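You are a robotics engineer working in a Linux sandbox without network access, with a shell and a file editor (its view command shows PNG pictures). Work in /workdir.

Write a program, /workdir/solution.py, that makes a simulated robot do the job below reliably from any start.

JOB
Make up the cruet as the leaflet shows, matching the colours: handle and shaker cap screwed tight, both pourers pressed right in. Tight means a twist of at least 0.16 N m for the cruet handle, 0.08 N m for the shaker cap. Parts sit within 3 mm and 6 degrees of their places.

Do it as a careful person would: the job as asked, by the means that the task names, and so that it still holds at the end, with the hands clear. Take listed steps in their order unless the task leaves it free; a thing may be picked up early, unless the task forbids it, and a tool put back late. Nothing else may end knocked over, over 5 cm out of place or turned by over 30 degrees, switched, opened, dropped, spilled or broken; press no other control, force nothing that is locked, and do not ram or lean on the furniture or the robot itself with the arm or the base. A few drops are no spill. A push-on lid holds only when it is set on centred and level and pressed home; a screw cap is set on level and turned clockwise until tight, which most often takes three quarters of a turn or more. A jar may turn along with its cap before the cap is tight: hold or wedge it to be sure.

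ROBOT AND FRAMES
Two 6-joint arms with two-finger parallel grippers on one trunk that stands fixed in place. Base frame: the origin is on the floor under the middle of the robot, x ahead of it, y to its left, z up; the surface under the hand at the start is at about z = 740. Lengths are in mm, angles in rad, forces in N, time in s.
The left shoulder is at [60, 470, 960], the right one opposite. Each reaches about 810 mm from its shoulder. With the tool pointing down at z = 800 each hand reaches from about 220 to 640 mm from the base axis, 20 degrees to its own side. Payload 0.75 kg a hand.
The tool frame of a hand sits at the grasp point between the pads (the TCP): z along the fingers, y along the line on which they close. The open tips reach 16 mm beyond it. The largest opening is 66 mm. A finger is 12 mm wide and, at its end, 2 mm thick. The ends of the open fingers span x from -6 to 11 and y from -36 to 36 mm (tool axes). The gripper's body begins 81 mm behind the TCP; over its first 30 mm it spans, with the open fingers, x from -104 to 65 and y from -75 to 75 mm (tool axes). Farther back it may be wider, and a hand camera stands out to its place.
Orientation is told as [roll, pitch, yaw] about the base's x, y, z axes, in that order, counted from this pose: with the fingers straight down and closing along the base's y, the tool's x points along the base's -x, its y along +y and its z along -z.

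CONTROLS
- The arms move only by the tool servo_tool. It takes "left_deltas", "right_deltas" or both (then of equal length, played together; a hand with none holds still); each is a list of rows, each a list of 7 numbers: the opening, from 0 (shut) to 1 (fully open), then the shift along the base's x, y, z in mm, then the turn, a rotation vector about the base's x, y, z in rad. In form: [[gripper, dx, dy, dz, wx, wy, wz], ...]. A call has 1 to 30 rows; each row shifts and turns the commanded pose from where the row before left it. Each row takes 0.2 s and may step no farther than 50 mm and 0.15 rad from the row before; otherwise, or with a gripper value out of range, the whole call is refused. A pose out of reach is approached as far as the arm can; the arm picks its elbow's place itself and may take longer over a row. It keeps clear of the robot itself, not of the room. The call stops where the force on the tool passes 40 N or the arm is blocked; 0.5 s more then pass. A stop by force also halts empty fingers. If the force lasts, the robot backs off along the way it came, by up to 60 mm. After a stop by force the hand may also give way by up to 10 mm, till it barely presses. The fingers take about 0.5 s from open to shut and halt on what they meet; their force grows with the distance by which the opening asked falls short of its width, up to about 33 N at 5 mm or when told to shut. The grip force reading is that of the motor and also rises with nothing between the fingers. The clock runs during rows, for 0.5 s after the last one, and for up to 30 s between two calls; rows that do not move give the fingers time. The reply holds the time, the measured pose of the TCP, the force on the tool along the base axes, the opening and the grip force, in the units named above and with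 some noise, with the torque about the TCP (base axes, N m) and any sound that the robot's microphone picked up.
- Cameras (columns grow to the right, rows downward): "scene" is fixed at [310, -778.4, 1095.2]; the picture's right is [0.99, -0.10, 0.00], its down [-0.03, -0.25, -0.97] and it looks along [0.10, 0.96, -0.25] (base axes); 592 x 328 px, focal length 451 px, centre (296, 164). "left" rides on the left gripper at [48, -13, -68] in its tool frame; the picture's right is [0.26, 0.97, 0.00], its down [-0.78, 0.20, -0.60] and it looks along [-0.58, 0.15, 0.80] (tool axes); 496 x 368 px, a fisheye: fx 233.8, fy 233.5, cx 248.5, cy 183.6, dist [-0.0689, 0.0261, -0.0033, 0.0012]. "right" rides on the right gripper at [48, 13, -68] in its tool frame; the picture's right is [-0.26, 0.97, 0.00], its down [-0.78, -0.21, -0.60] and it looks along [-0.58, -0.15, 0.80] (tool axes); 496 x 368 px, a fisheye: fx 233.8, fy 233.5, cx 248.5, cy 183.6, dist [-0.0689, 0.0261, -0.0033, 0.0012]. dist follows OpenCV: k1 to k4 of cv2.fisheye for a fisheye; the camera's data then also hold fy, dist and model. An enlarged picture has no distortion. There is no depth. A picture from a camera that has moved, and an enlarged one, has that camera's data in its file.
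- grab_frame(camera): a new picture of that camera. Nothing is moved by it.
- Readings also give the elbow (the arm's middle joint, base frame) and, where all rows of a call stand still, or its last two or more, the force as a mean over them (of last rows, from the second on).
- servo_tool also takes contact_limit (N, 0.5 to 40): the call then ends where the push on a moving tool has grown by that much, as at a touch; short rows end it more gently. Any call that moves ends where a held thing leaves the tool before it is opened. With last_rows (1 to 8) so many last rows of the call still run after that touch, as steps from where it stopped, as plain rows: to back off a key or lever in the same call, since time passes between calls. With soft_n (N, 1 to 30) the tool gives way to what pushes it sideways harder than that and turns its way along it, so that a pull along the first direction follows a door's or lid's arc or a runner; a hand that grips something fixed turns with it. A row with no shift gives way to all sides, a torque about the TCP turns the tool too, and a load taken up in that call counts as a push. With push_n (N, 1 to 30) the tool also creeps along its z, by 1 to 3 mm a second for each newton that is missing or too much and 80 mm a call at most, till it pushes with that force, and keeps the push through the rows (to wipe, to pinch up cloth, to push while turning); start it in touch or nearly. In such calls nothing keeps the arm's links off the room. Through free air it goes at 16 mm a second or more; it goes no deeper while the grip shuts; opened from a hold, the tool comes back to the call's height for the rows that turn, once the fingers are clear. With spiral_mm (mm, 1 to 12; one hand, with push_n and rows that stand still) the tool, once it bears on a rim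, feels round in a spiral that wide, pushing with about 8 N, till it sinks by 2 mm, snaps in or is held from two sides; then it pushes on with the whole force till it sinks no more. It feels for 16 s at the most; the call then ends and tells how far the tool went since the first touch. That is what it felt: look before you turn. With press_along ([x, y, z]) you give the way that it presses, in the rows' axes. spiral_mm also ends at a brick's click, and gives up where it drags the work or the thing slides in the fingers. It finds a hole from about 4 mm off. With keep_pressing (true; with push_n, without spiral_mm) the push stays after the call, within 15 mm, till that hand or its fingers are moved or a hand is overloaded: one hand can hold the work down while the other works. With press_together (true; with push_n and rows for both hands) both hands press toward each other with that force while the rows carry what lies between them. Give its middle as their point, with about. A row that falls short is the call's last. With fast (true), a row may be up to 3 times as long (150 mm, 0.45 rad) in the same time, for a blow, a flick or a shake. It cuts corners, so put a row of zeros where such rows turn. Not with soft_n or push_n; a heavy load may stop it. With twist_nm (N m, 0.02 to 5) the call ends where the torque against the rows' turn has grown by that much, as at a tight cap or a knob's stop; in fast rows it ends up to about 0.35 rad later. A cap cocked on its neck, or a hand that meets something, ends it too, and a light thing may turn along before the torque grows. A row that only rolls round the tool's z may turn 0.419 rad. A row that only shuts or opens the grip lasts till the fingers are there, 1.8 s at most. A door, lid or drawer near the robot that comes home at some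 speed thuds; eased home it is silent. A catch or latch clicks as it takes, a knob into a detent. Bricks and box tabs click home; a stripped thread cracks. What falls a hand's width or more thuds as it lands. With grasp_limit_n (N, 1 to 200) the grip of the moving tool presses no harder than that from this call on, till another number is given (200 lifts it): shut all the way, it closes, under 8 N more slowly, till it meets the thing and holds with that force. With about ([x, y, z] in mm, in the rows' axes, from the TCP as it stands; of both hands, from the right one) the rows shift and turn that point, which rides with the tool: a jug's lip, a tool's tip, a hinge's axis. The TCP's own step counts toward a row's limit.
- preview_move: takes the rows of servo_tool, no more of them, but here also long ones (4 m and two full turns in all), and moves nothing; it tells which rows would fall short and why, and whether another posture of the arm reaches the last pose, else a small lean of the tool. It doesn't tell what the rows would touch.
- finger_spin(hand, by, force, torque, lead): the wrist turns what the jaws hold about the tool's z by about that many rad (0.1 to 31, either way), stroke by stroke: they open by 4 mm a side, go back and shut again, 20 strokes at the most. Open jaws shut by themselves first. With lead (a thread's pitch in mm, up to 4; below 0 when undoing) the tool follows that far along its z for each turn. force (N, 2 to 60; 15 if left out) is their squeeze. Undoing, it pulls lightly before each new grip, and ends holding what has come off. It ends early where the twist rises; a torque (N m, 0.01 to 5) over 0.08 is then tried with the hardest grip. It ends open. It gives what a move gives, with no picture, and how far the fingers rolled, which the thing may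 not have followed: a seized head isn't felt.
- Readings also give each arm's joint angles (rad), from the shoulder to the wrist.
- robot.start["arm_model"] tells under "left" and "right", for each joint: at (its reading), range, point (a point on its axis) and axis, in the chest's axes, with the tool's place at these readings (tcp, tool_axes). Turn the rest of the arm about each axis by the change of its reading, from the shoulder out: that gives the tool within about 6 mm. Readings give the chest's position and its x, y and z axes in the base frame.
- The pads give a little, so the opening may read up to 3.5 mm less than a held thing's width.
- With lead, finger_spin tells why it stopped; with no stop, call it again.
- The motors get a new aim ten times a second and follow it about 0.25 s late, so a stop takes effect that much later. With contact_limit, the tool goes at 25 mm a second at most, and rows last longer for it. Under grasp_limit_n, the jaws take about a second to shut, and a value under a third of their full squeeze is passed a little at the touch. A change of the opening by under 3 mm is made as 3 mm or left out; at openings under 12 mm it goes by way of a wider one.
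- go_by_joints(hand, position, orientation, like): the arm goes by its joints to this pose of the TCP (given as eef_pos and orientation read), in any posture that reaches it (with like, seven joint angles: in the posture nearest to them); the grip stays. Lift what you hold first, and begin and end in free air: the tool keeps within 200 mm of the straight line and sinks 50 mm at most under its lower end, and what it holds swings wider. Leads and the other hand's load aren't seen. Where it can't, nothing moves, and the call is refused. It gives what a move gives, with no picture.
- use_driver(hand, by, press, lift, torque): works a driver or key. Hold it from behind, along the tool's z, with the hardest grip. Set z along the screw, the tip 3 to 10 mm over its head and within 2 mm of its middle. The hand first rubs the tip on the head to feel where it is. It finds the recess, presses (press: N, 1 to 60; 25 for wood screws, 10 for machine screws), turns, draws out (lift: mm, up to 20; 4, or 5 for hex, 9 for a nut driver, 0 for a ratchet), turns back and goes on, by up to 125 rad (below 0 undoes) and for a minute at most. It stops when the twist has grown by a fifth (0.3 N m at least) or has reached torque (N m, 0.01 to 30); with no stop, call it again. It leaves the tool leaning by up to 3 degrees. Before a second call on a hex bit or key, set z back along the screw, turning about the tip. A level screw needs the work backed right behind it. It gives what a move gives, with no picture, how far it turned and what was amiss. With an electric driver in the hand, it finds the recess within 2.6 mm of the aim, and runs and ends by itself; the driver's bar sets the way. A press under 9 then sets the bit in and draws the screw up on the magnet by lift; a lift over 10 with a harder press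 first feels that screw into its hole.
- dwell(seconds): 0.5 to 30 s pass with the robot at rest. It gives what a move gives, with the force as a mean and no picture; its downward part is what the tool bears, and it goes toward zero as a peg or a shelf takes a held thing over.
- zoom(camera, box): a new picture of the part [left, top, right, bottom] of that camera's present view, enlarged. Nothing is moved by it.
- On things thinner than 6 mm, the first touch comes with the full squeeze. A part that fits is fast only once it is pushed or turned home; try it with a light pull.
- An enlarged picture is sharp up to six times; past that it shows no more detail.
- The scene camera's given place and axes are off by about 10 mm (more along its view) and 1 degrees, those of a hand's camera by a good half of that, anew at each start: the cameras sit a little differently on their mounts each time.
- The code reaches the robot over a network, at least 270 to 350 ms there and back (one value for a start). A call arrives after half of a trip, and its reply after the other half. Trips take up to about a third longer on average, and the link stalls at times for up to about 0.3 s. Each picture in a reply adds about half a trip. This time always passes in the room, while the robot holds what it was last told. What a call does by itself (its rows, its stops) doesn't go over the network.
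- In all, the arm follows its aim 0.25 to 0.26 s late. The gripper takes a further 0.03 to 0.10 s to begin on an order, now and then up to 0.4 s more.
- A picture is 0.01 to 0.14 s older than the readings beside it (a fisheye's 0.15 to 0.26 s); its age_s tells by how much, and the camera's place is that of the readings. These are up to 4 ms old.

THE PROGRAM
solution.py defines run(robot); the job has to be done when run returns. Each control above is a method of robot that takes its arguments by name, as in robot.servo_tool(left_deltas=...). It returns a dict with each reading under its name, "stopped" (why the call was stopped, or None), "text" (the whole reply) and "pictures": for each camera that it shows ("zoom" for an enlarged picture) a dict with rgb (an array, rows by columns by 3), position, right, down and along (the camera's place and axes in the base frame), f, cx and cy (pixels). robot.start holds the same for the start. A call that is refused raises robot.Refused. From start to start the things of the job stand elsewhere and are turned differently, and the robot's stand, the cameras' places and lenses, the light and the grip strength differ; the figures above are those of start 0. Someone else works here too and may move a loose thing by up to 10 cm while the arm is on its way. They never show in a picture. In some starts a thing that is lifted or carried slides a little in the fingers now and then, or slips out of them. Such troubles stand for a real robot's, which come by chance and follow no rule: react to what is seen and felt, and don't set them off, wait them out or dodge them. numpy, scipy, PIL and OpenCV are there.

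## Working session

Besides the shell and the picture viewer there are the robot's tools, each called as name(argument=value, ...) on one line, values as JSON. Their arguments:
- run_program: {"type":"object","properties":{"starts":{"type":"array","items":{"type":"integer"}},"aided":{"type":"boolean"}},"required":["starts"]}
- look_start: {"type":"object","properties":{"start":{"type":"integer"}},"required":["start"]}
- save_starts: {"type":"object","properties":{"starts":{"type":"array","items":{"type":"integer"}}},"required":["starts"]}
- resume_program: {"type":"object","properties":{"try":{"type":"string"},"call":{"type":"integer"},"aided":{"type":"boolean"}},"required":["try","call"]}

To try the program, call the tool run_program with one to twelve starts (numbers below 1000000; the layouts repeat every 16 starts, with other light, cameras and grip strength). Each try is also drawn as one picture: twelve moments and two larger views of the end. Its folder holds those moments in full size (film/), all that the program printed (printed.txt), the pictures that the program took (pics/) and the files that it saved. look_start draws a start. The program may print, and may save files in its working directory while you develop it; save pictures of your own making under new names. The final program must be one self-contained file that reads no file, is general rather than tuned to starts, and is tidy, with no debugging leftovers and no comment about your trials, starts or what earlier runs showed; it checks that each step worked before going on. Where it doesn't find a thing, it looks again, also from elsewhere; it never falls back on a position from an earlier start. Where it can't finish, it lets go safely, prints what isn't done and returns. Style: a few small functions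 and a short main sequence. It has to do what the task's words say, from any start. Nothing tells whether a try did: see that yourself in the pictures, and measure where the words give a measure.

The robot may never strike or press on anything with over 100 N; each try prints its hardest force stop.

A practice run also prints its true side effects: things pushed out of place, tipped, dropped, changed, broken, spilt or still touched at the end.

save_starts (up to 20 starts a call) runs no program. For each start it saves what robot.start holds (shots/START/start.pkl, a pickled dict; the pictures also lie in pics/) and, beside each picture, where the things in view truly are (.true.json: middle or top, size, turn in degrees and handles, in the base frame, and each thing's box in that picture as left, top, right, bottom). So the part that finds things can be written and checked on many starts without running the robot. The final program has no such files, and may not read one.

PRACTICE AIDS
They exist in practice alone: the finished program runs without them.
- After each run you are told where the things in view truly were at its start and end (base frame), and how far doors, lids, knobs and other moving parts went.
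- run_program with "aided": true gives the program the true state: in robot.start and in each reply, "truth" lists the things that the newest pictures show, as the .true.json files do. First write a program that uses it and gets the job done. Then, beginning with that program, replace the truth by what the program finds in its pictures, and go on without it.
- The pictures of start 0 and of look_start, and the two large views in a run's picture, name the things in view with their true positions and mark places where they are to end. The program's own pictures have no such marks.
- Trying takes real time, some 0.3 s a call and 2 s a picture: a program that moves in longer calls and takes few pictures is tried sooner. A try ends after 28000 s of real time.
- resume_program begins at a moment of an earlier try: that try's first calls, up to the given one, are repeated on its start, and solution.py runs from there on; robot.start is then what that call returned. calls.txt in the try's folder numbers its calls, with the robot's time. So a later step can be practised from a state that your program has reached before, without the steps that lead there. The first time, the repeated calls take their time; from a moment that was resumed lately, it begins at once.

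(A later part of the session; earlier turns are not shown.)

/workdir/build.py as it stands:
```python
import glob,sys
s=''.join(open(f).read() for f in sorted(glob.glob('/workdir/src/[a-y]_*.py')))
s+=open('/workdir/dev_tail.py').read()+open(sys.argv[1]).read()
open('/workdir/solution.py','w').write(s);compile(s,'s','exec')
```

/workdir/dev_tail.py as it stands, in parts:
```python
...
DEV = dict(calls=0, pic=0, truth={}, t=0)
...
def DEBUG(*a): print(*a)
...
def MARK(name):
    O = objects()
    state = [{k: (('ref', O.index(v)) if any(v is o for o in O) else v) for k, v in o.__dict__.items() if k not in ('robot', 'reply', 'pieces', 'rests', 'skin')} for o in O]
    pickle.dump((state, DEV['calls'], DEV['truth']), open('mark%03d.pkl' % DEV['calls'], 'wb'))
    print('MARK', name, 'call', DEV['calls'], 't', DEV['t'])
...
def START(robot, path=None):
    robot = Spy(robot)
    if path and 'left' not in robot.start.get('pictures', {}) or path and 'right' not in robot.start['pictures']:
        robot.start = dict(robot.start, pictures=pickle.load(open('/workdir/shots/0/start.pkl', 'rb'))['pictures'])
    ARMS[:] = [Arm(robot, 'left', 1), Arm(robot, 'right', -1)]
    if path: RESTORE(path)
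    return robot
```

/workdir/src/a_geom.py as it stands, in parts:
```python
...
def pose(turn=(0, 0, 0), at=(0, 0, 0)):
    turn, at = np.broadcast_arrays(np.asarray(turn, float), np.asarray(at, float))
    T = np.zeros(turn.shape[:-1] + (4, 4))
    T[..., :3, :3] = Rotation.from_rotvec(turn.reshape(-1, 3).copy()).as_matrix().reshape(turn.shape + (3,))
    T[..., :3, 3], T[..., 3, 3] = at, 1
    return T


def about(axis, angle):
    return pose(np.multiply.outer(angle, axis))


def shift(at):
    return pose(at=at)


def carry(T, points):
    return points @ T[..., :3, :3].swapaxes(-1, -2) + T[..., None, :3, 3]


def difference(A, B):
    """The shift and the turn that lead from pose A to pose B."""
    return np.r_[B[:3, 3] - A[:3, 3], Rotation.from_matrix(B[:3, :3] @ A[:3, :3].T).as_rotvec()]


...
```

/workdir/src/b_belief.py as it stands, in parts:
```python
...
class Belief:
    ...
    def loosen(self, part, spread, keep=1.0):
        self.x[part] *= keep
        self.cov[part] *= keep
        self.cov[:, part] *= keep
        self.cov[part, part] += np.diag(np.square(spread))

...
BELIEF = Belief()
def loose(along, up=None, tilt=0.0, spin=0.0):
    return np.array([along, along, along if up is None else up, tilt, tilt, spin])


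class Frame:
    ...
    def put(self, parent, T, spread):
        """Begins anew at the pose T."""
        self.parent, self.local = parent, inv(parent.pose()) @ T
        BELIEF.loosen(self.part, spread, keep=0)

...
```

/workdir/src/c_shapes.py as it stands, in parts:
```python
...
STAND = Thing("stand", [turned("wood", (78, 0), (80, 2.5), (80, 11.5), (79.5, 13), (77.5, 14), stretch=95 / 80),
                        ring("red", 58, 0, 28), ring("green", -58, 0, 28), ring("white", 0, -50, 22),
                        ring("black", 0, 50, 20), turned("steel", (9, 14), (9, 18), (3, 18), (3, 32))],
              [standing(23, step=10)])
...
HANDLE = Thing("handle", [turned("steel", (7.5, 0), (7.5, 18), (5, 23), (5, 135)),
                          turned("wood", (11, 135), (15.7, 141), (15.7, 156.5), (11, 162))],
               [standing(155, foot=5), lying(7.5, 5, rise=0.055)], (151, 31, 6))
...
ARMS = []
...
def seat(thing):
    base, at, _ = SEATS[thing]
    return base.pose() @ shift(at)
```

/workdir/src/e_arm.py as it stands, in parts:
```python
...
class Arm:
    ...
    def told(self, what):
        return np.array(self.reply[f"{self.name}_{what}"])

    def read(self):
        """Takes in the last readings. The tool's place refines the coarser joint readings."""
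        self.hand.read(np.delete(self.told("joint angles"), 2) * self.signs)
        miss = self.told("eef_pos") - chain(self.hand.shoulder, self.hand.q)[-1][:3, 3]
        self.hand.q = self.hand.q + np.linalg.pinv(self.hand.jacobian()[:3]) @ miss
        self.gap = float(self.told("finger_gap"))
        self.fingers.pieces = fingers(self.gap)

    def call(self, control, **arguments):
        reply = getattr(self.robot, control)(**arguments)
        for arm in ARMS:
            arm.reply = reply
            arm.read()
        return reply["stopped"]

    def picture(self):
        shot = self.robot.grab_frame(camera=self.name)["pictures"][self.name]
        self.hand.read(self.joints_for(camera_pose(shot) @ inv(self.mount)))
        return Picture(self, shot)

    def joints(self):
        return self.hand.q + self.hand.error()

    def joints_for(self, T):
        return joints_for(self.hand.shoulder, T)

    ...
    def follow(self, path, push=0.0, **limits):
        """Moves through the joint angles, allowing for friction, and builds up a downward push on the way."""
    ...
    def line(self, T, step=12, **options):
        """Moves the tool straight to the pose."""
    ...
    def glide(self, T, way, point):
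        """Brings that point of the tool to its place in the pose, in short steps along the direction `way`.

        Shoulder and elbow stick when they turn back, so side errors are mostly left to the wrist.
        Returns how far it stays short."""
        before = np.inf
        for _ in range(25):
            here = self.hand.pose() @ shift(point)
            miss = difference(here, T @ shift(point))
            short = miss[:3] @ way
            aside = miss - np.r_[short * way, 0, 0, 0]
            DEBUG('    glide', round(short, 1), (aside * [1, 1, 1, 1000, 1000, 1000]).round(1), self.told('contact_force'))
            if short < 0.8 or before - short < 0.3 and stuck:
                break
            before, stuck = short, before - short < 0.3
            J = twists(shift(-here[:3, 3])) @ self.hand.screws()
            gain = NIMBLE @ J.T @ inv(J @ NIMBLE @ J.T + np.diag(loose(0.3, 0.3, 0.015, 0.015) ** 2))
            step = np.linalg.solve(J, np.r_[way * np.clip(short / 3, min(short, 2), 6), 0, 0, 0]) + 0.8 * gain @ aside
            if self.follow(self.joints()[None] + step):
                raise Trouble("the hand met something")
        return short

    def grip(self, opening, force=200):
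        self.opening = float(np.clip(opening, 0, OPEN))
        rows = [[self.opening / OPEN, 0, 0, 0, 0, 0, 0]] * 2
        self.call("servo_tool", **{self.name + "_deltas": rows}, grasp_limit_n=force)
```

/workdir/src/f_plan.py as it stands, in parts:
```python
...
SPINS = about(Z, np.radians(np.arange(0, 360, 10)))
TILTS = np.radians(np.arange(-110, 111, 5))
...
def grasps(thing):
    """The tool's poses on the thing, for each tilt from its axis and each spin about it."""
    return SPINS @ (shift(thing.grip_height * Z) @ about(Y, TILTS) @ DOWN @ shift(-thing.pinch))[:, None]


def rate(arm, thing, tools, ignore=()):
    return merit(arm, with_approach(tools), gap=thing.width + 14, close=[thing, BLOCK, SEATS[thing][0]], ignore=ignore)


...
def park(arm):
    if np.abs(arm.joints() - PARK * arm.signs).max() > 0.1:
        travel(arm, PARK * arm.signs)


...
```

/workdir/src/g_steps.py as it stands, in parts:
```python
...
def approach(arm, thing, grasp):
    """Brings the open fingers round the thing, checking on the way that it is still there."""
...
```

```bash
cd /workdir; grep -v glide runs/016*/printed.txt | cut -c1-250 | head -60
```

```text
[ 1.   1.   1.   1.   1.   1.   1.   1.   1.   1.   1.   1.   1.   1.   1.   1.   1.   1.   1.   1.   1.   0.5 -0.1  0.   0.7  1.   1.   1.   1.   1.   1.   1.   1.   1.   1.   1. ]
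(6, 18)
  look 1 left stand 0.73 vinegar 0.76 pepper 0.79 handle 0.59
  route 1355
  look 2 left stand 0.77 partsb 0.84 oilbot 0.69 vinegar 0.63 saltsh 0.81 greenp 0.56 redpou 0.57 handle 0.58
gap 30.6
   TRUE ([352.0, 84.0, 756.0], -97.0, 0) ([352.0, 84.0, 843.0], -7.0, 0)
  stroke None [-0.6 -1.2  2.1] [-0.05 -0.27  0.08] [[348.5  87.1 910.6]]
   TRUE ([352.0, 84.0, 756.0], -97.0, 0) ([352.0, 84.0, 843.0], -36.0, 0)
  stroke None [-5.3  5.3  2.4] [-0.09  0.11  0.07] [[348.2  87.2 910.4]]
   TRUE ([352.0, 84.0, 756.0], -97.0, 0) ([352.0, 84.0, 843.0], -66.0, 0)
  stroke None [-7.9  4.5 -0.2] [-0.2  -0.28  0.13] [[349.   87.2 910.2]]
   TRUE ([352.0, 84.0, 756.0], -97.0, 0) ([352.0, 84.0, 843.0], -96.0, 0)
  stroke None [-9.7  6.8  1.8] [-0.19 -0.15  0.11] [[350.1  87.2 910.1]]
   TRUE ([352.0, 85.0, 756.0], -98.0, 0) ([352.0, 85.0, 843.0], -126.0, 0)
  stroke None [-8.7  9.8  3.5] [-0.21 -0.04  0.15] [[355.2  88.7 910.1]]
   TRUE ([358.0, 87.0, 756.0], -102.0, 0) ([358.0, 87.0, 843.0], -155.0, 0)
  stroke None [-9.8 11.1  2.5] [-0.14 -0.1   0.15] [[355.   83.7 909.7]]
   TRUE ([357.0, 83.0, 756.0], -98.0, 0) ([357.0, 82.0, 843.0], 175.0, 0)
  look 3 left stand 0.76 oilbot 0.87 saltsh 0.89 handle 0.78
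  look 4 left stand 0.76 partsb 0.89 oilbot 0.69 vinegar 0.63 saltsh 0.85 greenp 0.59 redpou 0.42 handle 0.71
gap 30.6
   TRUE ([357.0, 83.0, 756.0], -99.0, 0) ([358.0, 83.0, 843.0], 175.0, 0)
  stroke None [-3.1  0.8  3.6] [ 0.19 -0.36  0.11] [[353.7  85.8 909.7]]
   TRUE ([357.0, 83.0, 756.0], -99.0, 0) ([357.0, 83.0, 843.0], 145.0, 0)
  stroke None [-6.4  4.2  3. ] [ 0.05 -0.09  0.09] [[354.1  85.9 909.8]]
   TRUE ([357.0, 83.0, 756.0], -99.0, 0) ([357.0, 83.0, 842.0], 115.0, 0)
  stroke None [-6.7  3.8  4.1] [ 0.17 -0.04  0.11] [[354.1  85.9 909.5]]
   TRUE ([357.0, 83.0, 756.0], -99.0, 0) ([357.0, 83.0, 842.0], 85.0, 0)
  stroke None [-10.2   7.1   4.1] [-0.33 -0.04  0.18] [[356.1  86.9 909.4]]
   TRUE ([359.0, 85.0, 756.0], -101.0, 0) ([359.0, 85.0, 842.0], 55.0, 0)
  stroke None [-8.8  9.3  3.5] [-0.22 -0.04  0.15] [[359.9  87.  909.5]]
   TRUE ([362.0, 86.0, 756.0], -103.0, 0) ([362.0, 86.0, 843.0], 25.0, 0)
  stroke None [-9.4 12.8  5.5] [ 0.05 -0.02  0.14] [[361.7  86.7 909.7]]
   TRUE ([363.0, 86.0, 757.0], -104.0, 1) ([364.0, 85.0, 843.0], -5.0, 1)
  look 5 left stand 0.73 oilbot 0.76 saltsh 0.84 handle 0.71
  route 377
  look 6 left stand 0.74 partsb 0.92 oilbot 0.69 vinegar 0.66 saltsh 0.86 greenp 0.48 redpou 0.42 handle 0.71
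gap 30.6
   TRUE ([363.0, 86.0, 756.0], -104.0, 0) ([363.0, 86.0, 842.0], -5.0, 0)
  stroke None [-6.7  5.8  3.4] [-0.01 -0.29  0.12] [[360.1  87.8 910.8]]
   TRUE ([363.0, 86.0, 756.0], -104.0, 0) ([363.0, 86.0, 842.0], -35.0, 0)
  stroke None [-7.   4.5  4.2] [-0.07 -0.11  0.11] [[359.9  87.9 910.5]]
   TRUE ([363.0, 86.0, 756.0], -104.0, 0) ([363.0, 86.0, 842.0], -66.0, 0)
  stroke None [-8.   5.1  2. ] [-0.31 -0.16  0.15] [[360.   88.  910.3]]
   TRUE ([363.0, 86.0, 756.0], -104.0, 0) ([363.0, 86.0, 842.0], -96.0, 0)
  stroke None [-7.9  5.4  4.3] [0.2  0.01 0.14] [[362.  90. 910.]]
   TRUE ([365.0, 88.0, 756.0], -105.0, 0) ([365.0, 88.0, 842.0], -126.0, 0)
  stroke None [-10.4  10.7   5.6] [-0.18  0.    0.12] [[363.1  89.4 910. ]]
   TRUE ([366.0, 88.0, 756.0], -106.0, 0) ([366.0, 88.0, 842.0], -156.0, 0)
  stroke None [-9.6  9.6  3.8] [ 0.09 -0.2   0.12] [[364.2  87.1 910.3]]
   TRUE ([366.0, 85.0, 756.0], -104.0, 0) ([367.0, 85.0, 842.0], 174.0, 0)
  look 7 left stand 0.77 oilbot 0.76 saltsh 0.81 handle 0.80
  route 383
  look 8 left stand 0.73 partsb 0.90 oilbot 0.66 vinegar 0.71 saltsh 0.82 greenp 0.56 redpou 0.37 handle 0.78
gap 30.6
   TRUE ([367.0, 82.0, 756.0], -102.0, 0) ([367.0, 82.0, 842.0], 174.0, 0)
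  stroke None [-5.7  5.1  2.1] [-0.09 -0.26  0.11] [[364.7  82.9 911. ]]
   TRUE ([367.0, 82.0, 756.0], -102.0, 0) ([367.0, 82.0, 842.0], 144.0, 0)
  stroke None [-7.1  4.6  2.1] [-0.04 -0.05  0.08] [[364.2  82.7 911. ]]
```

```bash
cd /workdir; cat >> src/g_steps.py <<'E'


def choose_stroke(arm, thing):
    """The grasp from which the hand can turn the thing farthest clockwise, and through how many SPINS."""
    tools = thing.pose() @ grasps(thing)
    fine, q = rate(arm, thing, tools) > 0.4, arm.joints_for(tools)
    onward = fine & np.roll(fine, 1, 1) & (np.abs(q - np.roll(q, 1, 1)).max(2) < 0.45)
    length = np.cumprod([np.roll(onward, k, 1) for k in range(27)], 0).sum(0)
    score = np.log(length + 0.01) - 1.5 * np.abs(TILTS)[:, None]
    best = np.unravel_index(score.argmax(), score.shape)
    DEBUG('  stroke', np.degrees(TILTS[best[0]]).round(), best[1] * 10, length[best] * 10)
    return grasps(thing)[best], length[best]


def twist(arm, thing, angle, push, torque):
    """Turns the gripped thing clockwise while pressing it down; returns how far it went, and whether it got tight."""
    start, axis = arm.hand.pose(), shift(carry(arm.hand.pose(), thing.pinch[None])[0])
    arm.follow(arm.joints()[None], push=push)
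    turns = about(Z, -np.linspace(0, angle, int(angle / 0.1) + 2)[1:])
    stopped = arm.follow(arm.joints_for(axis @ turns @ inv(axis) @ start), push=push, twist_nm=torque)
    R = arm.hand.pose() @ inv(start)
    return (np.arctan2(R[0, 1], R[0, 0]) + 0.5) % (2 * np.pi) - 0.5, stopped
E
cat > m2.py <<'E'
def tr():
    ARMS[0].picture();T=DEV['truth'];print('   TRUE',*[(T[n]['centre'],T[n]['yaw'],T[n]['tilt']) for n in('cruet stand','cruet handle')])
def run(robot):
    robot=START(robot,'/workdir/runs/013_start17/mark064.pkl')
    arm=ARMS[0];thing=HANDLE
    arm.grip(thing.width+14);thing.put(STAND,shift(4.5*Z)@seat(thing),loose(1,1,.01))
    arm.line(shift(10*Z)@arm.hand.pose());park(ARMS[1])
    for s in range(9):
        G,n=choose_stroke(arm,thing)
        approach(arm,thing,G);arm.grip(0);print('gap',arm.gap);tr();MARK('gripped')
        a,st=twist(arm,thing,np.radians(10*n),8,0.2)
        print('  turned',np.degrees(a).round(),st,arm.told('contact_force'),arm.told('ft_torque'),carry(arm.hand.pose(),thing.pinch[None]).round(1));tr()
        if st:
            print(arm.reply['text']);MARK('stopped')
            if s>3: break
        arm.follow(arm.joints()[None]);arm.grip(thing.width+14);arm.line(arm.hand.pose()@shift(-25*Z))
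        BELIEF.loosen(STAND.part,loose(3,0,0,.1));BELIEF.loosen(thing.part,loose(0,1))
E
python3 - <<'E'
f='/workdir/src/e_arm.py';s=open(f).read();s=s.replace('+ 0.8 * gain','+ 0.65 * gain');open(f,'w').write(s)
E
python3 build.py m2.py
```

```text
(no output)
```

resume_program(try="013_start17", call=64, aided=true)

```text
start 17: the program ran to its end; ended at 433 s after 129 calls; force stops 0; side effects: cr handle is still touched; picture: runs/017_start17/film.png
truly, at the start (base frame, mm): cruet stand middle [351.0, 85.0, 756.0], turned -97.0 degrees; oil bottle middle [481.0, 235.0, 793.0], turned 90.0 degrees; vinegar bottle middle [412.0, -127.0, 793.0], turned -18.0 degrees; salt shaker middle [402.0, 271.0, 767.0], turned -80.0 degrees; pepper pot middle [539.0, -120.0, 769.0], turned 74.0 degrees; cruet handle middle [543.0, 75.0, 826.0], turned 90.0 degrees; green pourer middle [565.0, 216.0, 751.0], turned -118.0 degrees; red pourer middle [485.0, 77.0, 751.0], turned 164.0 degrees; shaker cap middle [276.0, 248.0, 747.0], turned 85.0 degrees; cruet parts block middle [543.0, 75.0, 751.0], turned -90.0 degrees; burner bar middle [533.0, -208.0, 775.0], turned -90.0 degrees; burner bar middle [533.0, -242.0, 775.0], turned -90.0 degrees; burner bar middle [533.0, -276.0, 775.0], turned -90.0 degrees; slotted block middle [533.0, -242.0, 751.0], turned -90.0 degrees
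truly, at the end (base frame, mm): cruet stand middle [344.0, 88.0, 756.0], turned -101.0 degrees; oil bottle middle [481.0, 235.0, 793.0], turned 90.0 degrees; vinegar bottle middle [412.0, -127.0, 793.0], turned -18.0 degrees; salt shaker middle [402.0, 271.0, 767.0], turned -80.0 degrees; pepper pot middle [539.0, -120.0, 769.0], turned 74.0 degrees; cruet handle middle [344.0, 88.0, 839.0], turned -7.0 degrees; green pourer middle [565.0, 216.0, 751.0], turned -118.0 degrees; red pourer middle [485.0, 77.0, 751.0], turned 164.0 degrees; shaker cap middle [276.0, 248.0, 747.0], turned 85.0 degrees; cruet parts block middle [539.0, 76.0, 751.0], turned -90.0 degrees; burner bar middle [533.0, -208.0, 775.0], turned -90.0 degrees; cruet leaflet middle [725.0, 83.0, 873.0], turned -86.0 degrees; burner bar middle [533.0, -242.0, 775.0], turned -90.0 degrees; burner bar middle [533.0, -276.0, 775.0], turned -90.0 degrees; slotted block middle [533.0, -242.0, 751.0], turned -90.0 degrees; burner frame middle [555.0, -450.0, 794.0], turned -90.0 degrees
0.2] [ 1.9 -1.6  2.5]
    glide 2.2 [ 0.7  0.2  0.   1.2 -6.1  2.1] [ 1.5 -1.3  3.1]
    glide -2.3 [ 0.4  0.2  0.   2.6 -0.9  4.1] [ 3.1 -2.2  2.7]
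gap 30.6
   TRUE ([345.0, 88.0, 756.0], -101.0, 0) ([345.0, 88.0, 840.0], -5.0, 0)
MARK gripped call 168 t 374.0
  turned 270.0 None [ 5.2 -7.1  1.7] [-0.04 -0.09  0.1 ] [[342.2  89.7 907.2]]
   TRUE ([345.0, 88.0, 756.0], -101.0, 0) ([345.0, 88.0, 839.0], 84.0, 0)
  stroke 0.0 150 270
  look 11 left stand 0.78 partsb 0.97 oilbot 0.66 pepper 0.68 saltsh 0.64 redpou 0.56 shaker 0.85 handle 0.61
  look 12 left stand 0.77 partsb 0.97 oilbot 0.64 saltsh 0.68 redpou 0.60 shaker 0.86 handle 0.63
    glide 18.2 [ 0.8 -2.2  0.  -5.8 -0.8 -0.7] [ 2.  -0.9  3.1]
    glide 12.3 [ 0.4 -1.3  0.  -3.7  1.3 -1.1] [ 1.7 -0.8  3. ]
    glide 8.5 [-0.2  0.  -0.  -0.5  3.2 -0.6] [ 0.9 -1.3  2.8]
    glide 5.5 [-0.2  0.1 -0.  -1.1  2.7 -0.5] [ 1.4 -0.8  3.5]
    glide 3.7 [ 0.1 -0.5  0.  -1.8  2.2 -0.7] [ 0.9 -0.3  2.7]
    glide 0.9 [ 0.3  0.1  0.  -2.4  1.2  0.1] [ 1.1 -1.5  2.7]
    glide -0.5 [ 0.4 -0.1  0.  -4.3 -0.2  0. ] [-1.7  1.8  1.3]
gap 30.6
   TRUE ([344.0, 88.0, 756.0], -102.0, 0) ([344.0, 88.0, 839.0], 83.0, 0)
MARK gripped call 190 t 425.6
  STOP 192 stopped in row 17 (left hand): the torque grew by the amount asked; the commanded pose is now the measured one
  turned 90.0 stopped in row 17 (left hand): the torque grew by the amount asked; the commanded pose is now the measured one [ 1.1 -0.2  0.2] [-0.04 -0.07 -0.43] [[340.8  90.2 909.4]]
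   TRUE ([344.0, 88.0, 756.0], -101.0, 0) ([344.0, 88.0, 839.0], -7.0, 0)
t: 432.0
left_eef_pos: [343.1, 85.4, 922.0]
left_orientation: [-0.079, 0.019, -0.674]
left_contact_force: [1.1, -0.2, 0.2]
left_ft_torque: [-0.04, -0.07, -0.43]
left_finger_gap: 30.6
left_grip_force: 26.1
left_joint angles: [0.902, 0.468, 0.0, 1.374, 0.084, 1.304, 0.208]
left_elbow: [176.9, 322.1, 1201.0]
right_eef_pos: [248.0, -368.7, 1053.1]
right_orientation: [0.079, 0.0, 0.428]
right_contact_force: [-0.1, -0.4, -0.5]
right_ft_torque: [-0.04, -0.02, -0.03]
right_finger_gap: 65.9
right_grip_force: 0.0
right_joint angles: [0.422, -0.483, 0.0, 2.058, 0.079, 1.569, -0.005]
right_elbow: [-18.8, -505.1, 1253.0]
left joints allow a turn about the tool's z of: [3.142, -2.793]
chest position: [0.0, 0.1, 959.8]
chest axes: [[1.0, 0.0, 0.0], [0.0, 1.0, 0.0], [0.0, 0.0, 1.0]]
stopped in row 17 (left hand): the torque grew by the amount asked; the commanded pose is now the measured one
MARK stopped call 193 t 432.0
```

```bash
cd /workdir; grep -v "glide\|look" runs/017*/printed.txt | cut -c1-250 | head -90
```

```text
  stroke 0.0 150 270
  route 1486
gap 30.6
   TRUE ([352.0, 85.0, 756.0], -97.0, 0) ([352.0, 85.0, 843.0], -6.0, 0)
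MARK gripped call 82 t 175.8
  turned 269.0 None [ 6.8 -8.8  3.3] [ 0.1  -0.11  0.1 ] [[348.7  87.2 910.4]]
   TRUE ([352.0, 85.0, 756.0], -97.0, 0) ([352.0, 85.0, 842.0], 85.0, 0)
  stroke 0.0 150 270
gap 30.6
   TRUE ([351.0, 86.0, 756.0], -97.0, 0) ([351.0, 86.0, 842.0], 85.0, 0)
MARK gripped call 102 t 223.0
  turned 270.0 None [-4.3  2.3 -0.8] [ 0.08 -0.29  0.06] [[344.8  89.2 911.3]]
   TRUE ([347.0, 87.0, 756.0], -100.0, 0) ([348.0, 87.0, 842.0], 176.0, 0)
  stroke 0.0 150 270
gap 30.6
   TRUE ([348.0, 87.0, 756.0], -100.0, 0) ([348.0, 87.0, 842.0], 176.0, 0)
MARK gripped call 124 t 274.0
  turned 270.0 None [ 3.2 -5.   4.5] [-0.08 -0.13  0.09] [[344.9  88.9 910.8]]
   TRUE ([348.0, 87.0, 756.0], -100.0, 0) ([348.0, 87.0, 841.0], -94.0, 0)
  stroke 0.0 150 270
gap 30.6
   TRUE ([348.0, 87.0, 756.0], -100.0, 0) ([348.0, 87.0, 841.0], -95.0, 0)
MARK gripped call 146 t 325.2
  turned 270.0 None [ 6.3 -5.8  3.4] [ 0.2  -0.16  0.06] [[345.1  88.6 910.2]]
   TRUE ([348.0, 87.0, 756.0], -100.0, 0) ([347.0, 87.0, 840.0], -5.0, 0)
  stroke 0.0 150 270
gap 30.6
   TRUE ([345.0, 88.0, 756.0], -101.0, 0) ([345.0, 88.0, 840.0], -5.0, 0)
MARK gripped call 168 t 374.0
  turned 270.0 None [ 5.2 -7.1  1.7] [-0.04 -0.09  0.1 ] [[342.2  89.7 907.2]]
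   TRUE ([345.0, 88.0, 756.0], -101.0, 0) ([345.0, 88.0, 839.0], 84.0, 0)
  stroke 0.0 150 270
gap 30.6
   TRUE ([344.0, 88.0, 756.0], -102.0, 0) ([344.0, 88.0, 839.0], 83.0, 0)
MARK gripped call 190 t 425.6
  STOP 192 stopped in row 17 (left hand): the torque grew by the amount asked; the commanded pose is now the measured one
  turned 90.0 stopped in row 17 (left hand): the torque grew by the amount asked; the commanded pose is now the measured one [ 1.1 -0.2  0.2] [-0.04 -0.07 -0.43] [[340.8  90.2 909.4]]
   TRUE ([344.0, 88.0, 756.0], -101.0, 0) ([344.0, 88.0, 839.0], -7.0, 0)
t: 432.0
left_eef_pos: [343.1, 85.4, 922.0]
left_orientation: [-0.079, 0.019, -0.674]
left_contact_force: [1.1, -0.2, 0.2]
left_ft_torque: [-0.04, -0.07, -0.43]
left_finger_gap: 30.6
left_grip_force: 26.1
left_joint angles: [0.902, 0.468, 0.0, 1.374, 0.084, 1.304, 0.208]
left_elbow: [176.9, 322.1, 1201.0]
right_eef_pos: [248.0, -368.7, 1053.1]
right_orientation: [0.079, 0.0, 0.428]
right_contact_force: [-0.1, -0.4, -0.5]
right_ft_torque: [-0.04, -0.02, -0.03]
right_finger_gap: 65.9
right_grip_force: 0.0
right_joint angles: [0.422, -0.483, 0.0, 2.058, 0.079, 1.569, -0.005]
right_elbow: [-18.8, -505.1, 1253.0]
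left joints allow a turn about the tool's z of: [3.142, -2.793]
chest position: [0.0, 0.1, 959.8]
chest axes: [[1.0, 0.0, 0.0], [0.0, 1.0, 0.0], [0.0, 0.0, 1.0]]
stopped in row 17 (left hand): the torque grew by the amount asked; the commanded pose is now the measured one
MARK stopped call 193 t 432.0
```

```bash
cd /workdir; cat > m2.py <<'E'
def tr():
    ARMS[0].picture();T=DEV['truth'];return [(T[n]['centre'],T[n]['yaw'],T[n]['tilt']) for n in('cruet stand','cruet handle')]
def run(robot):
    robot=START(robot,'/workdir/runs/017_start17/mark190.pkl')
    arm=ARMS[0];thing=HANDLE;T0=arm.hand.pose()
    def show(w): print(w,(difference(T0,arm.hand.pose())*[1,1,1,57.3,57.3,57.3]).round(1),arm.told('contact_force'),arm.told('ft_torque'),tr())
    show('start');arm.follow(arm.joints()[None],push=8);show('push8');arm.follow(arm.joints()[None],push=15);show('push15')
    arm.call('servo_tool',left_deltas=[[0,0,0,0,0,0,-.1]]*13);show('75')
    for k in range(22):
        arm.call('servo_tool',left_deltas=[[0,0,0,0,0,0,-.035]]);show('step')
    arm.grip(45);show('open')
E
python3 build.py m2.py
```

```text
(no output)
```

resume_program(try="017_start17", call=126, aided=true)

```text
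start 17: the program ran to its end; ended at 330 s after 53 calls; force stops 0; side effects: none; picture: runs/018_start17/film.png
truly, at the start (base frame, mm): cruet stand middle [351.0, 85.0, 756.0], turned -97.0 degrees; oil bottle middle [481.0, 235.0, 793.0], turned 90.0 degrees; vinegar bottle middle [412.0, -127.0, 793.0], turned -18.0 degrees; salt shaker middle [402.0, 271.0, 767.0], turned -80.0 degrees; pepper pot middle [539.0, -120.0, 769.0], turned 74.0 degrees; cruet handle middle [543.0, 75.0, 826.0], turned 90.0 degrees; green pourer middle [565.0, 216.0, 751.0], turned -118.0 degrees; red pourer middle [485.0, 77.0, 751.0], turned 164.0 degrees; shaker cap middle [276.0, 248.0, 747.0], turned 85.0 degrees; cruet parts block middle [543.0, 75.0, 751.0], turned -90.0 degrees; burner bar middle [533.0, -208.0, 775.0], turned -90.0 degrees; burner bar middle [533.0, -242.0, 775.0], turned -90.0 degrees; burner bar middle [533.0, -276.0, 775.0], turned -90.0 degrees; slotted block middle [533.0, -242.0, 751.0], turned -90.0 degrees
truly, at the end (base frame, mm): cruet stand middle [348.0, 86.0, 756.0], turned -100.0 degrees; oil bottle middle [481.0, 235.0, 793.0], turned 90.0 degrees; vinegar bottle middle [412.0, -127.0, 793.0], turned -18.0 degrees; salt shaker middle [402.0, 271.0, 767.0], turned -80.0 degrees; pepper pot middle [539.0, -120.0, 769.0], turned 74.0 degrees; cruet handle middle [348.0, 86.0, 841.0], turned -112.0 degrees; green pourer middle [565.0, 216.0, 751.0], turned -118.0 degrees; red pourer middle [485.0, 77.0, 751.0], turned 164.0 degrees; shaker cap middle [276.0, 248.0, 747.0], turned 85.0 degrees; cruet parts block middle [539.0, 76.0, 751.0], turned -90.0 degrees; burner bar middle [533.0, -208.0, 775.0], turned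 -90.0 degrees; cruet leaflet middle [725.0, 83.0, 873.0], turned -86.0 degrees; burner bar middle [533.0, -242.0, 775.0], turned -90.0 degrees; burner bar middle [533.0, -276.0, 775.0], turned -90.0 degrees; slotted block middle [533.0, -242.0, 751.0], turned -90.0 degrees; burner frame middle [555.0, -450.0, 794.0], turned -90.0 degrees
 ([348.0, 87.0, 841.0], -82.0, 0)]
step [ -1.6   2.4  -2.9   8.5   3.1 -89.6] [ 0.2 -0.3 17.4] [-0.26  0.11  0.1 ] [([348.0, 87.0, 756.0], -100.0, 0), ([348.0, 87.0, 841.0], -84.0, 0)]
step [ -1.5   2.4  -3.    8.5   3.  -91.9] [ 2.  -2.2 17.6] [-0.14  0.03  0.13] [([348.0, 87.0, 756.0], -100.0, 0), ([348.0, 87.0, 841.0], -86.0, 0)]
step [ -1.6   2.5  -3.    8.8   3.2 -93.6] [ 1.  -0.5 16.9] [-0.18  0.16  0.09] [([348.0, 87.0, 756.0], -100.0, 0), ([348.0, 87.0, 841.0], -88.0, 0)]
step [ -1.7   2.5  -3.    9.    3.4 -95.9] [ 1.6 -0.7 16.8] [-0.21  0.16  0.13] [([348.0, 87.0, 756.0], -100.0, 0), ([348.0, 87.0, 841.0], -90.0, 0)]
step [ -1.7   2.5  -3.    9.1   3.3 -97.7] [ 1.1 -1.  18.3] [-0.08  0.08  0.1 ] [([348.0, 87.0, 756.0], -100.0, 0), ([348.0, 86.0, 841.0], -92.0, 0)]
step [ -1.8   2.6  -3.    9.3   3.4 -99.5] [ 3.  -1.6 18.6] [-0.06  0.12  0.13] [([348.0, 87.0, 756.0], -100.0, 0), ([348.0, 86.0, 841.0], -94.0, 0)]
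step [  -1.6    2.7   -3.1    9.5    3.4 -101.6] [ 0.4  0.1 17.1] [-0.18  0.16  0.06] [([348.0, 87.0, 756.0], -100.0, 0), ([348.0, 86.0, 841.0], -96.0, 0)]
step [  -1.7    2.7   -3.2    9.6    3.3 -103.8] [ 0.6  0.8 15.4] [-0.31  0.09  0.12] [([348.0, 87.0, 756.0], -100.0, 0), ([348.0, 86.0, 841.0], -98.0, 0)]
step [  -1.5    2.8   -3.2    9.9    3.4 -105.9] [ 2.  -2.1 18.3] [-0.04  0.09  0.13] [([348.0, 86.0, 756.0], -100.0, 0), ([348.0, 86.0, 841.0], -101.0, 0)]
step [  -1.4    2.8   -3.2   10.     3.5 -107.6] [-1.1  3.5 14.8] [-0.33  0.08  0.13] [([348.0, 86.0, 756.0], -100.0, 0), ([348.0, 86.0, 841.0], -102.0, 0)]
step [  -1.2    2.7   -3.3   10.1    3.6 -109.8] [ 2.6 -2.6 17.4] [-0.02  0.16  0.17] [([348.0, 86.0, 756.0], -100.0, 0), ([348.0, 86.0, 841.0], -105.0, 0)]
step [  -1.1    2.7   -3.3   10.3    3.8 -111.9] [ 2.3 -2.3 17.7] [-0.01  0.13  0.11] [([348.0, 86.0, 756.0], -100.0, 0), ([348.0, 86.0, 841.0], -107.0, 0)]
step [  -1.2    2.8   -3.3   10.4    4.  -113.7] [-0.8  2.4 16.7] [-0.31  0.16  0.12] [([348.0, 86.0, 756.0], -100.0, 0), ([348.0, 86.0, 841.0], -109.0, 0)]
step [  -1.2    2.9   -3.4   10.8    3.8 -115.8] [-2.5  4.6 15.7] [-0.25  0.14  0.09] [([348.0, 86.0, 756.0], -100.0, 0), ([348.0, 86.0, 841.0], -111.0, 0)]
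step [  -1.1    2.8   -3.4   10.8    3.9 -116.7] [ 2.9 -1.6 17.8] [0.05 0.13 0.12] [([348.0, 86.0, 756.0], -100.0, 0), ([348.0, 86.0, 841.0], -112.0, 0)]
open [  -7.     5.6  -19.6   10.8    6.3 -117.3] [-3.   4.3 -0.6] [-0.08 -0.05 -0.03] [([348.0, 86.0, 756.0], -100.0, 0), ([348.0, 86.0, 841.0], -112.0, 0)]
```

```bash
cd /workdir; tail -5 runs/017*/calls.txt; head -3 runs/017*/calls.txt; head -14 runs/018*/printed.txt | cut -c1-250
```

```text
189 425.6 s servo_tool
190 425.9 s grab_frame
191 427.2 s servo_tool
192 432.0 s servo_tool
193 432.4 s grab_frame
1 3.8 s servo_tool
2 8.4 s servo_tool
3 9.7 s servo_tool
start [0. 0. 0. 0. 0. 0.] [ 3.7 -5.3  9. ] [0.22 0.01 0.11] [([348.0, 87.0, 756.0], -100.0, 0), ([348.0, 87.0, 841.0], 7.0, 0)]
push8 [-0.2  0.1 -0.1 -0.1 -0.  -0.1] [ 5.4 -6.4 15.5] [ 0.32 -0.06  0.05] [([348.0, 87.0, 756.0], -100.0, 0), ([348.0, 87.0, 841.0], 7.0, 0)]
push15 [-0.2  0.1 -0.3 -0.2 -0.1 -0.1] [ 2.4 -2.1 18.4] [ 0.03 -0.25  0.01] [([348.0, 87.0, 756.0], -100.0, 0), ([348.0, 87.0, 841.0], 7.0, 0)]
75 [ -2.    1.8  -2.2   6.9   2.3 -73.5] [ 0.5  0.7 17.3] [-0.52  0.04  0.09] [([348.0, 87.0, 756.0], -100.0, 0), ([348.0, 87.0, 841.0], -67.0, 0)]
step [ -2.    1.9  -2.4   7.2   2.5 -75.6] [ 2.5 -1.8 16.7] [-0.38  0.03  0.12] [([348.0, 87.0, 756.0], -100.0, 0), ([348.0, 87.0, 841.0], -69.0, 0)]
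step [ -1.9   2.   -2.3   7.3   2.6 -77.7] [ 1.  -2.2 17.8] [-0.27  0.03  0.12] [([348.0, 87.0, 756.0], -100.0, 0), ([348.0, 87.0, 841.0], -71.0, 0)]
step [ -1.9   2.   -2.4   7.4   2.6 -79.9] [ 1.4 -2.3 19.2] [-0.23  0.11  0.11] [([348.0, 87.0, 756.0], -100.0, 0), ([348.0, 87.0, 841.0], -74.0, 0)]
step [ -1.9   2.   -2.4   7.6   2.7 -81.9] [ 1.4 -1.2 17.7] [-0.31  0.09  0.15] [([348.0, 87.0, 756.0], -100.0, 0), ([348.0, 87.0, 841.0], -76.0, 0)]
step [ -1.9   2.1  -2.5   7.7   2.8 -83.6] [ 1.4 -0.3 18.1] [-0.31  0.19  0.12] [([348.0, 87.0, 756.0], -100.0, 0), ([348.0, 87.0, 841.0], -77.0, 0)]
step [ -1.6   2.3  -2.9   7.9   2.9 -85.7] [ 2.1 -2.6 18.3] [-0.17  0.1   0.15] [([348.0, 87.0, 756.0], -100.0, 0), ([348.0, 87.0, 841.0], -80.0, 0)]
step [ -1.6   2.3  -2.9   8.2   3.  -87.6] [-0.5  0.3 16.8] [-0.23  0.12  0.11] [([348.0, 87.0, 756.0], -100.0, 0), ([348.0, 87.0, 841.0], -82.0, 0)]
step [ -1.6   2.4  -2.9   8.5   3.1 -89.6] [ 0.2 -0.3 17.4] [-0.26  0.11  0.1 ] [([348.0, 87.0, 756.0], -100.0, 0), ([348.0, 87.0, 841.0], -84.0, 0)]
step [ -1.5   2.4  -3.    8.5   3.  -91.9] [ 2.  -2.2 17.6] [-0.14  0.03  0.13] [([348.0, 87.0, 756.0], -100.0, 0), ([348.0, 87.0, 841.0], -86.0, 0)]
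step [ -1.6   2.5  -3.    8.8   3.2 -93.6] [ 1.  -0.5 16.9] [-0.18  0.16  0.09] [([348.0, 87.0, 756.0], -100.0, 0), ([348.0, 87.0, 841.0], -88.0, 0)]
```

```bash
cd /workdir; ls; wc -l src/*.py dev_tail.py m*.py; cat src/a_geom.py src/b_belief.py
```

```text
an1.py
an10.py
an11.py
an12.py
an13.py
an14.py
an15.py
an2.py
an3.py
an4.py
an5.py
an6.py
an7.py
an8.py
an9.py
build.py
cal.pkl
dev0.py
dev_tail.py
devlib.py
kin.py
m1.py
m2.py
meas.py
mont.py
pics
runs
shots
solution.py
src
src_old1
start0
t1.py
t10.py
t2.py
t3.py
t4.py
t5.py
t6.py
t7.pkl
t7.py
t8.py
t9.py
truth.py
v
   89 src/a_geom.py
  105 src/b_belief.py
  215 src/c_shapes.py
  302 src/d_vision.py
  128 src/e_arm.py
  152 src/f_plan.py
  185 src/g_steps.py
   56 dev_tail.py
    5 m1.py
   11 m2.py
  131 meas.py
   12 mont.py
 1391 total
"""Makes up the cruet in the leaflet's order.

The hand cameras find the parts by colour and outline. One filter keeps the parts' poses together with
the arms' and cameras' errors, so every picture also calibrates the robot. Lengths are in mm.
"""
import itertools

import cv2
import numpy as np
from numpy.linalg import inv, norm
from scipy.ndimage import distance_transform_edt, map_coordinates
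from scipy.spatial import ConvexHull
from scipy.spatial.distance import cdist
from scipy.spatial.transform import Rotation

X, Y, Z = np.eye(3)
TABLE = 740.0
RANDOM = np.random.default_rng(0)


class Trouble(Exception):
    """A step did not work."""


# ---------------------------------------------------------------- poses (4x4, alone or in stacks)

def pose(turn=(0, 0, 0), at=(0, 0, 0)):
    turn, at = np.broadcast_arrays(np.asarray(turn, float), np.asarray(at, float))
    T = np.zeros(turn.shape[:-1] + (4, 4))
    T[..., :3, :3] = Rotation.from_rotvec(turn.reshape(-1, 3).copy()).as_matrix().reshape(turn.shape + (3,))
    T[..., :3, 3], T[..., 3, 3] = at, 1
    return T


def about(axis, angle):
    return pose(np.multiply.outer(angle, axis))


def shift(at):
    return pose(at=at)


def carry(T, points):
    return points @ T[..., :3, :3].swapaxes(-1, -2) + T[..., None, :3, 3]


def difference(A, B):
    """The shift and the turn that lead from pose A to pose B."""
    return np.r_[B[:3, 3] - A[:3, 3], Rotation.from_matrix(B[:3, :3] @ A[:3, :3].T).as_rotvec()]


def twists(T):
    """Small shifts and turns in the axes of T, as twists about the base's origin."""
    R = T[:3, :3]
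    return np.block([[R, np.cross(T[:3, 3], R.T).T], [0 * R, R]])


DOWN = about(Y, np.pi)

# ---------------------------------------------------------------- the arm's geometry

AXES = np.array([Z, Y, Y, Z, Y, Z])
LINKS = shift([[0, 0, 0], [59.55, 0, 300], [0, 0, 300], [0, 0, 0], [0, 0, 0], [0, 0, 199.8]])
LOWEST = np.array([-3.05, -1.81, 0.5, -3.05, 0.2, -3.05])
HIGHEST = np.array([3.05, 1.22, 3.10, 3.05, 2.19, 3.05])


def chain(shoulder, q):
    """The poses of the six joints and of the tool."""
    T, frames = shift(shoulder), []
    for i in range(6):
        frames.append(T @ about(AXES[i], q[..., i]))
        T = frames[-1] @ LINKS[i]
    return frames + [T]


def joints_for(shoulder, T):
    """Joint angles for tool poses; nan where out of reach."""
    w = T[..., :3, 3] - 199.8 * T[..., :3, 2] - shoulder
    upper, fore, crook = np.hypot(59.55, 300), 300, np.arctan2(59.55, 300)
    cosine = ((w ** 2).sum(-1) - upper ** 2 - fore ** 2) / (2 * upper * fore)
    bend = np.arccos(np.clip(cosine, -1, 1))
    heading = np.arctan2(w[..., 1], w[..., 0])
    lean = (np.arctan2(norm(w[..., :2], axis=-1), w[..., 2])
            - np.arctan2(fore * np.sin(bend), upper + fore * np.cos(bend)))
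    M = about(Y, -lean - bend) @ about(Z, -heading) @ T
    q = np.stack([heading, lean - crook, bend + crook, np.arctan2(M[..., 1, 2], M[..., 0, 2]),
                  np.arccos(np.clip(M[..., 2, 2], -1, 1)), np.arctan2(M[..., 2, 1], -M[..., 2, 0])], -1)
    return np.where((np.abs(cosine) < 1)[..., None], q, np.nan)

# ---------------------------------------------------------------- what is known, and how well

class Belief:
    """All uncertain numbers and their covariance."""

    def __init__(self):
        self.x, self.cov = np.zeros(0), np.zeros((0, 0))

    def add(self, spread):
        part = slice(len(self.x), len(self.x) + 6)
        self.x, self.cov = np.pad(self.x, (0, 6)), np.pad(self.cov, (0, 6))
        self.loosen(part, spread)
        return part

    def loosen(self, part, spread, keep=1.0):
        self.x[part] *= keep
        self.cov[part] *= keep
        self.cov[:, part] *= keep
        self.cov[part, part] += np.diag(np.square(spread))

    def learn(self, H, miss, spread):
        gain = self.cov @ H.T @ inv(H @ self.cov @ H.T + np.diag(np.square(spread)))
        self.x, self.cov = self.x + gain @ miss, self.cov - gain @ H @ self.cov


BELIEF = Belief()


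def loose(along, up=None, tilt=0.0, spin=0.0):
    return np.array([along, along, along if up is None else up, tilt, tilt, spin])


class Frame:
    """A pose on a parent frame, uncertain in the parent's axes."""

    def __init__(self, parent=None, local=np.eye(4), spread=loose(0)):
        self.parent, self.local, self.part = parent, local, BELIEF.add(spread)

    def base(self):
        return self.parent.pose() if self.parent else np.eye(4)

    def pose(self):
        x, at = BELIEF.x[self.part], self.local[:3, 3]
        return self.base() @ pose(x[3:], at + x[:3]) @ shift(-at) @ self.local

    def pivot(self):
        return twists(self.base() @ shift(self.local[:3, 3] + BELIEF.x[self.part][:3]))

    def sway(self):
        """How the pose moves with each number of the belief."""
        J = self.parent.sway() if self.parent else np.zeros((6, len(BELIEF.x)))
        J[:, self.part] += self.pivot()
        return J

    def put(self, parent, T, spread):
        """Begins anew at the pose T."""
        self.parent, self.local = parent, inv(parent.pose()) @ T
        BELIEF.loosen(self.part, spread, keep=0)

    def attach(self, parent, spread):
        """Rides on another parent from now on."""
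        T, J = self.pose(), self.sway() - parent.sway()
        self.parent, self.local = parent, inv(parent.pose()) @ T
        BELIEF.x[self.part] = 0
        G = np.eye(len(BELIEF.x))
        G[self.part] = inv(self.pivot()) @ J
        BELIEF.cov = G @ BELIEF.cov @ G.T
        BELIEF.loosen(self.part, spread)


FLOOR = Frame(None, shift(TABLE * Z), loose(0, 3))


class Hand:
    """The tool's frame: the joint readings with their fixed errors and their changing play."""
    PLAY = np.array([2, 2, 2.5, 3, 3, 3]) / 1000

    def __init__(self, shoulder):
        self.shoulder, self.q = shoulder, np.zeros(6)
        self.offset, self.play = BELIEF.add([0.03] * 6), BELIEF.add(self.PLAY)

    def read(self, q):
        keep = np.exp(-0.02 - 3 * np.abs(q - self.q).max())
        BELIEF.loosen(self.play, self.PLAY * np.sqrt(1 - keep ** 2), keep)
        self.q = q

    def error(self):
        return BELIEF.x[self.offset] + BELIEF.x[self.play]

    def pose(self):
        return chain(self.shoulder, self.q + self.error())[-1]

    def screws(self):
        frames = chain(self.shoulder, self.q + self.error())
        return np.transpose([twists(T)[:, 3:] @ axis for T, axis in zip(frames, AXES)])

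    def jacobian(self):
        """The TCP's shift and turn for each joint."""
        return twists(shift(-self.pose()[:3, 3])) @ self.screws()

    def sway(self):
        J = np.zeros((6, len(BELIEF.x)))
        J[:, self.offset] = J[:, self.play] = self.screws()
        return J
```

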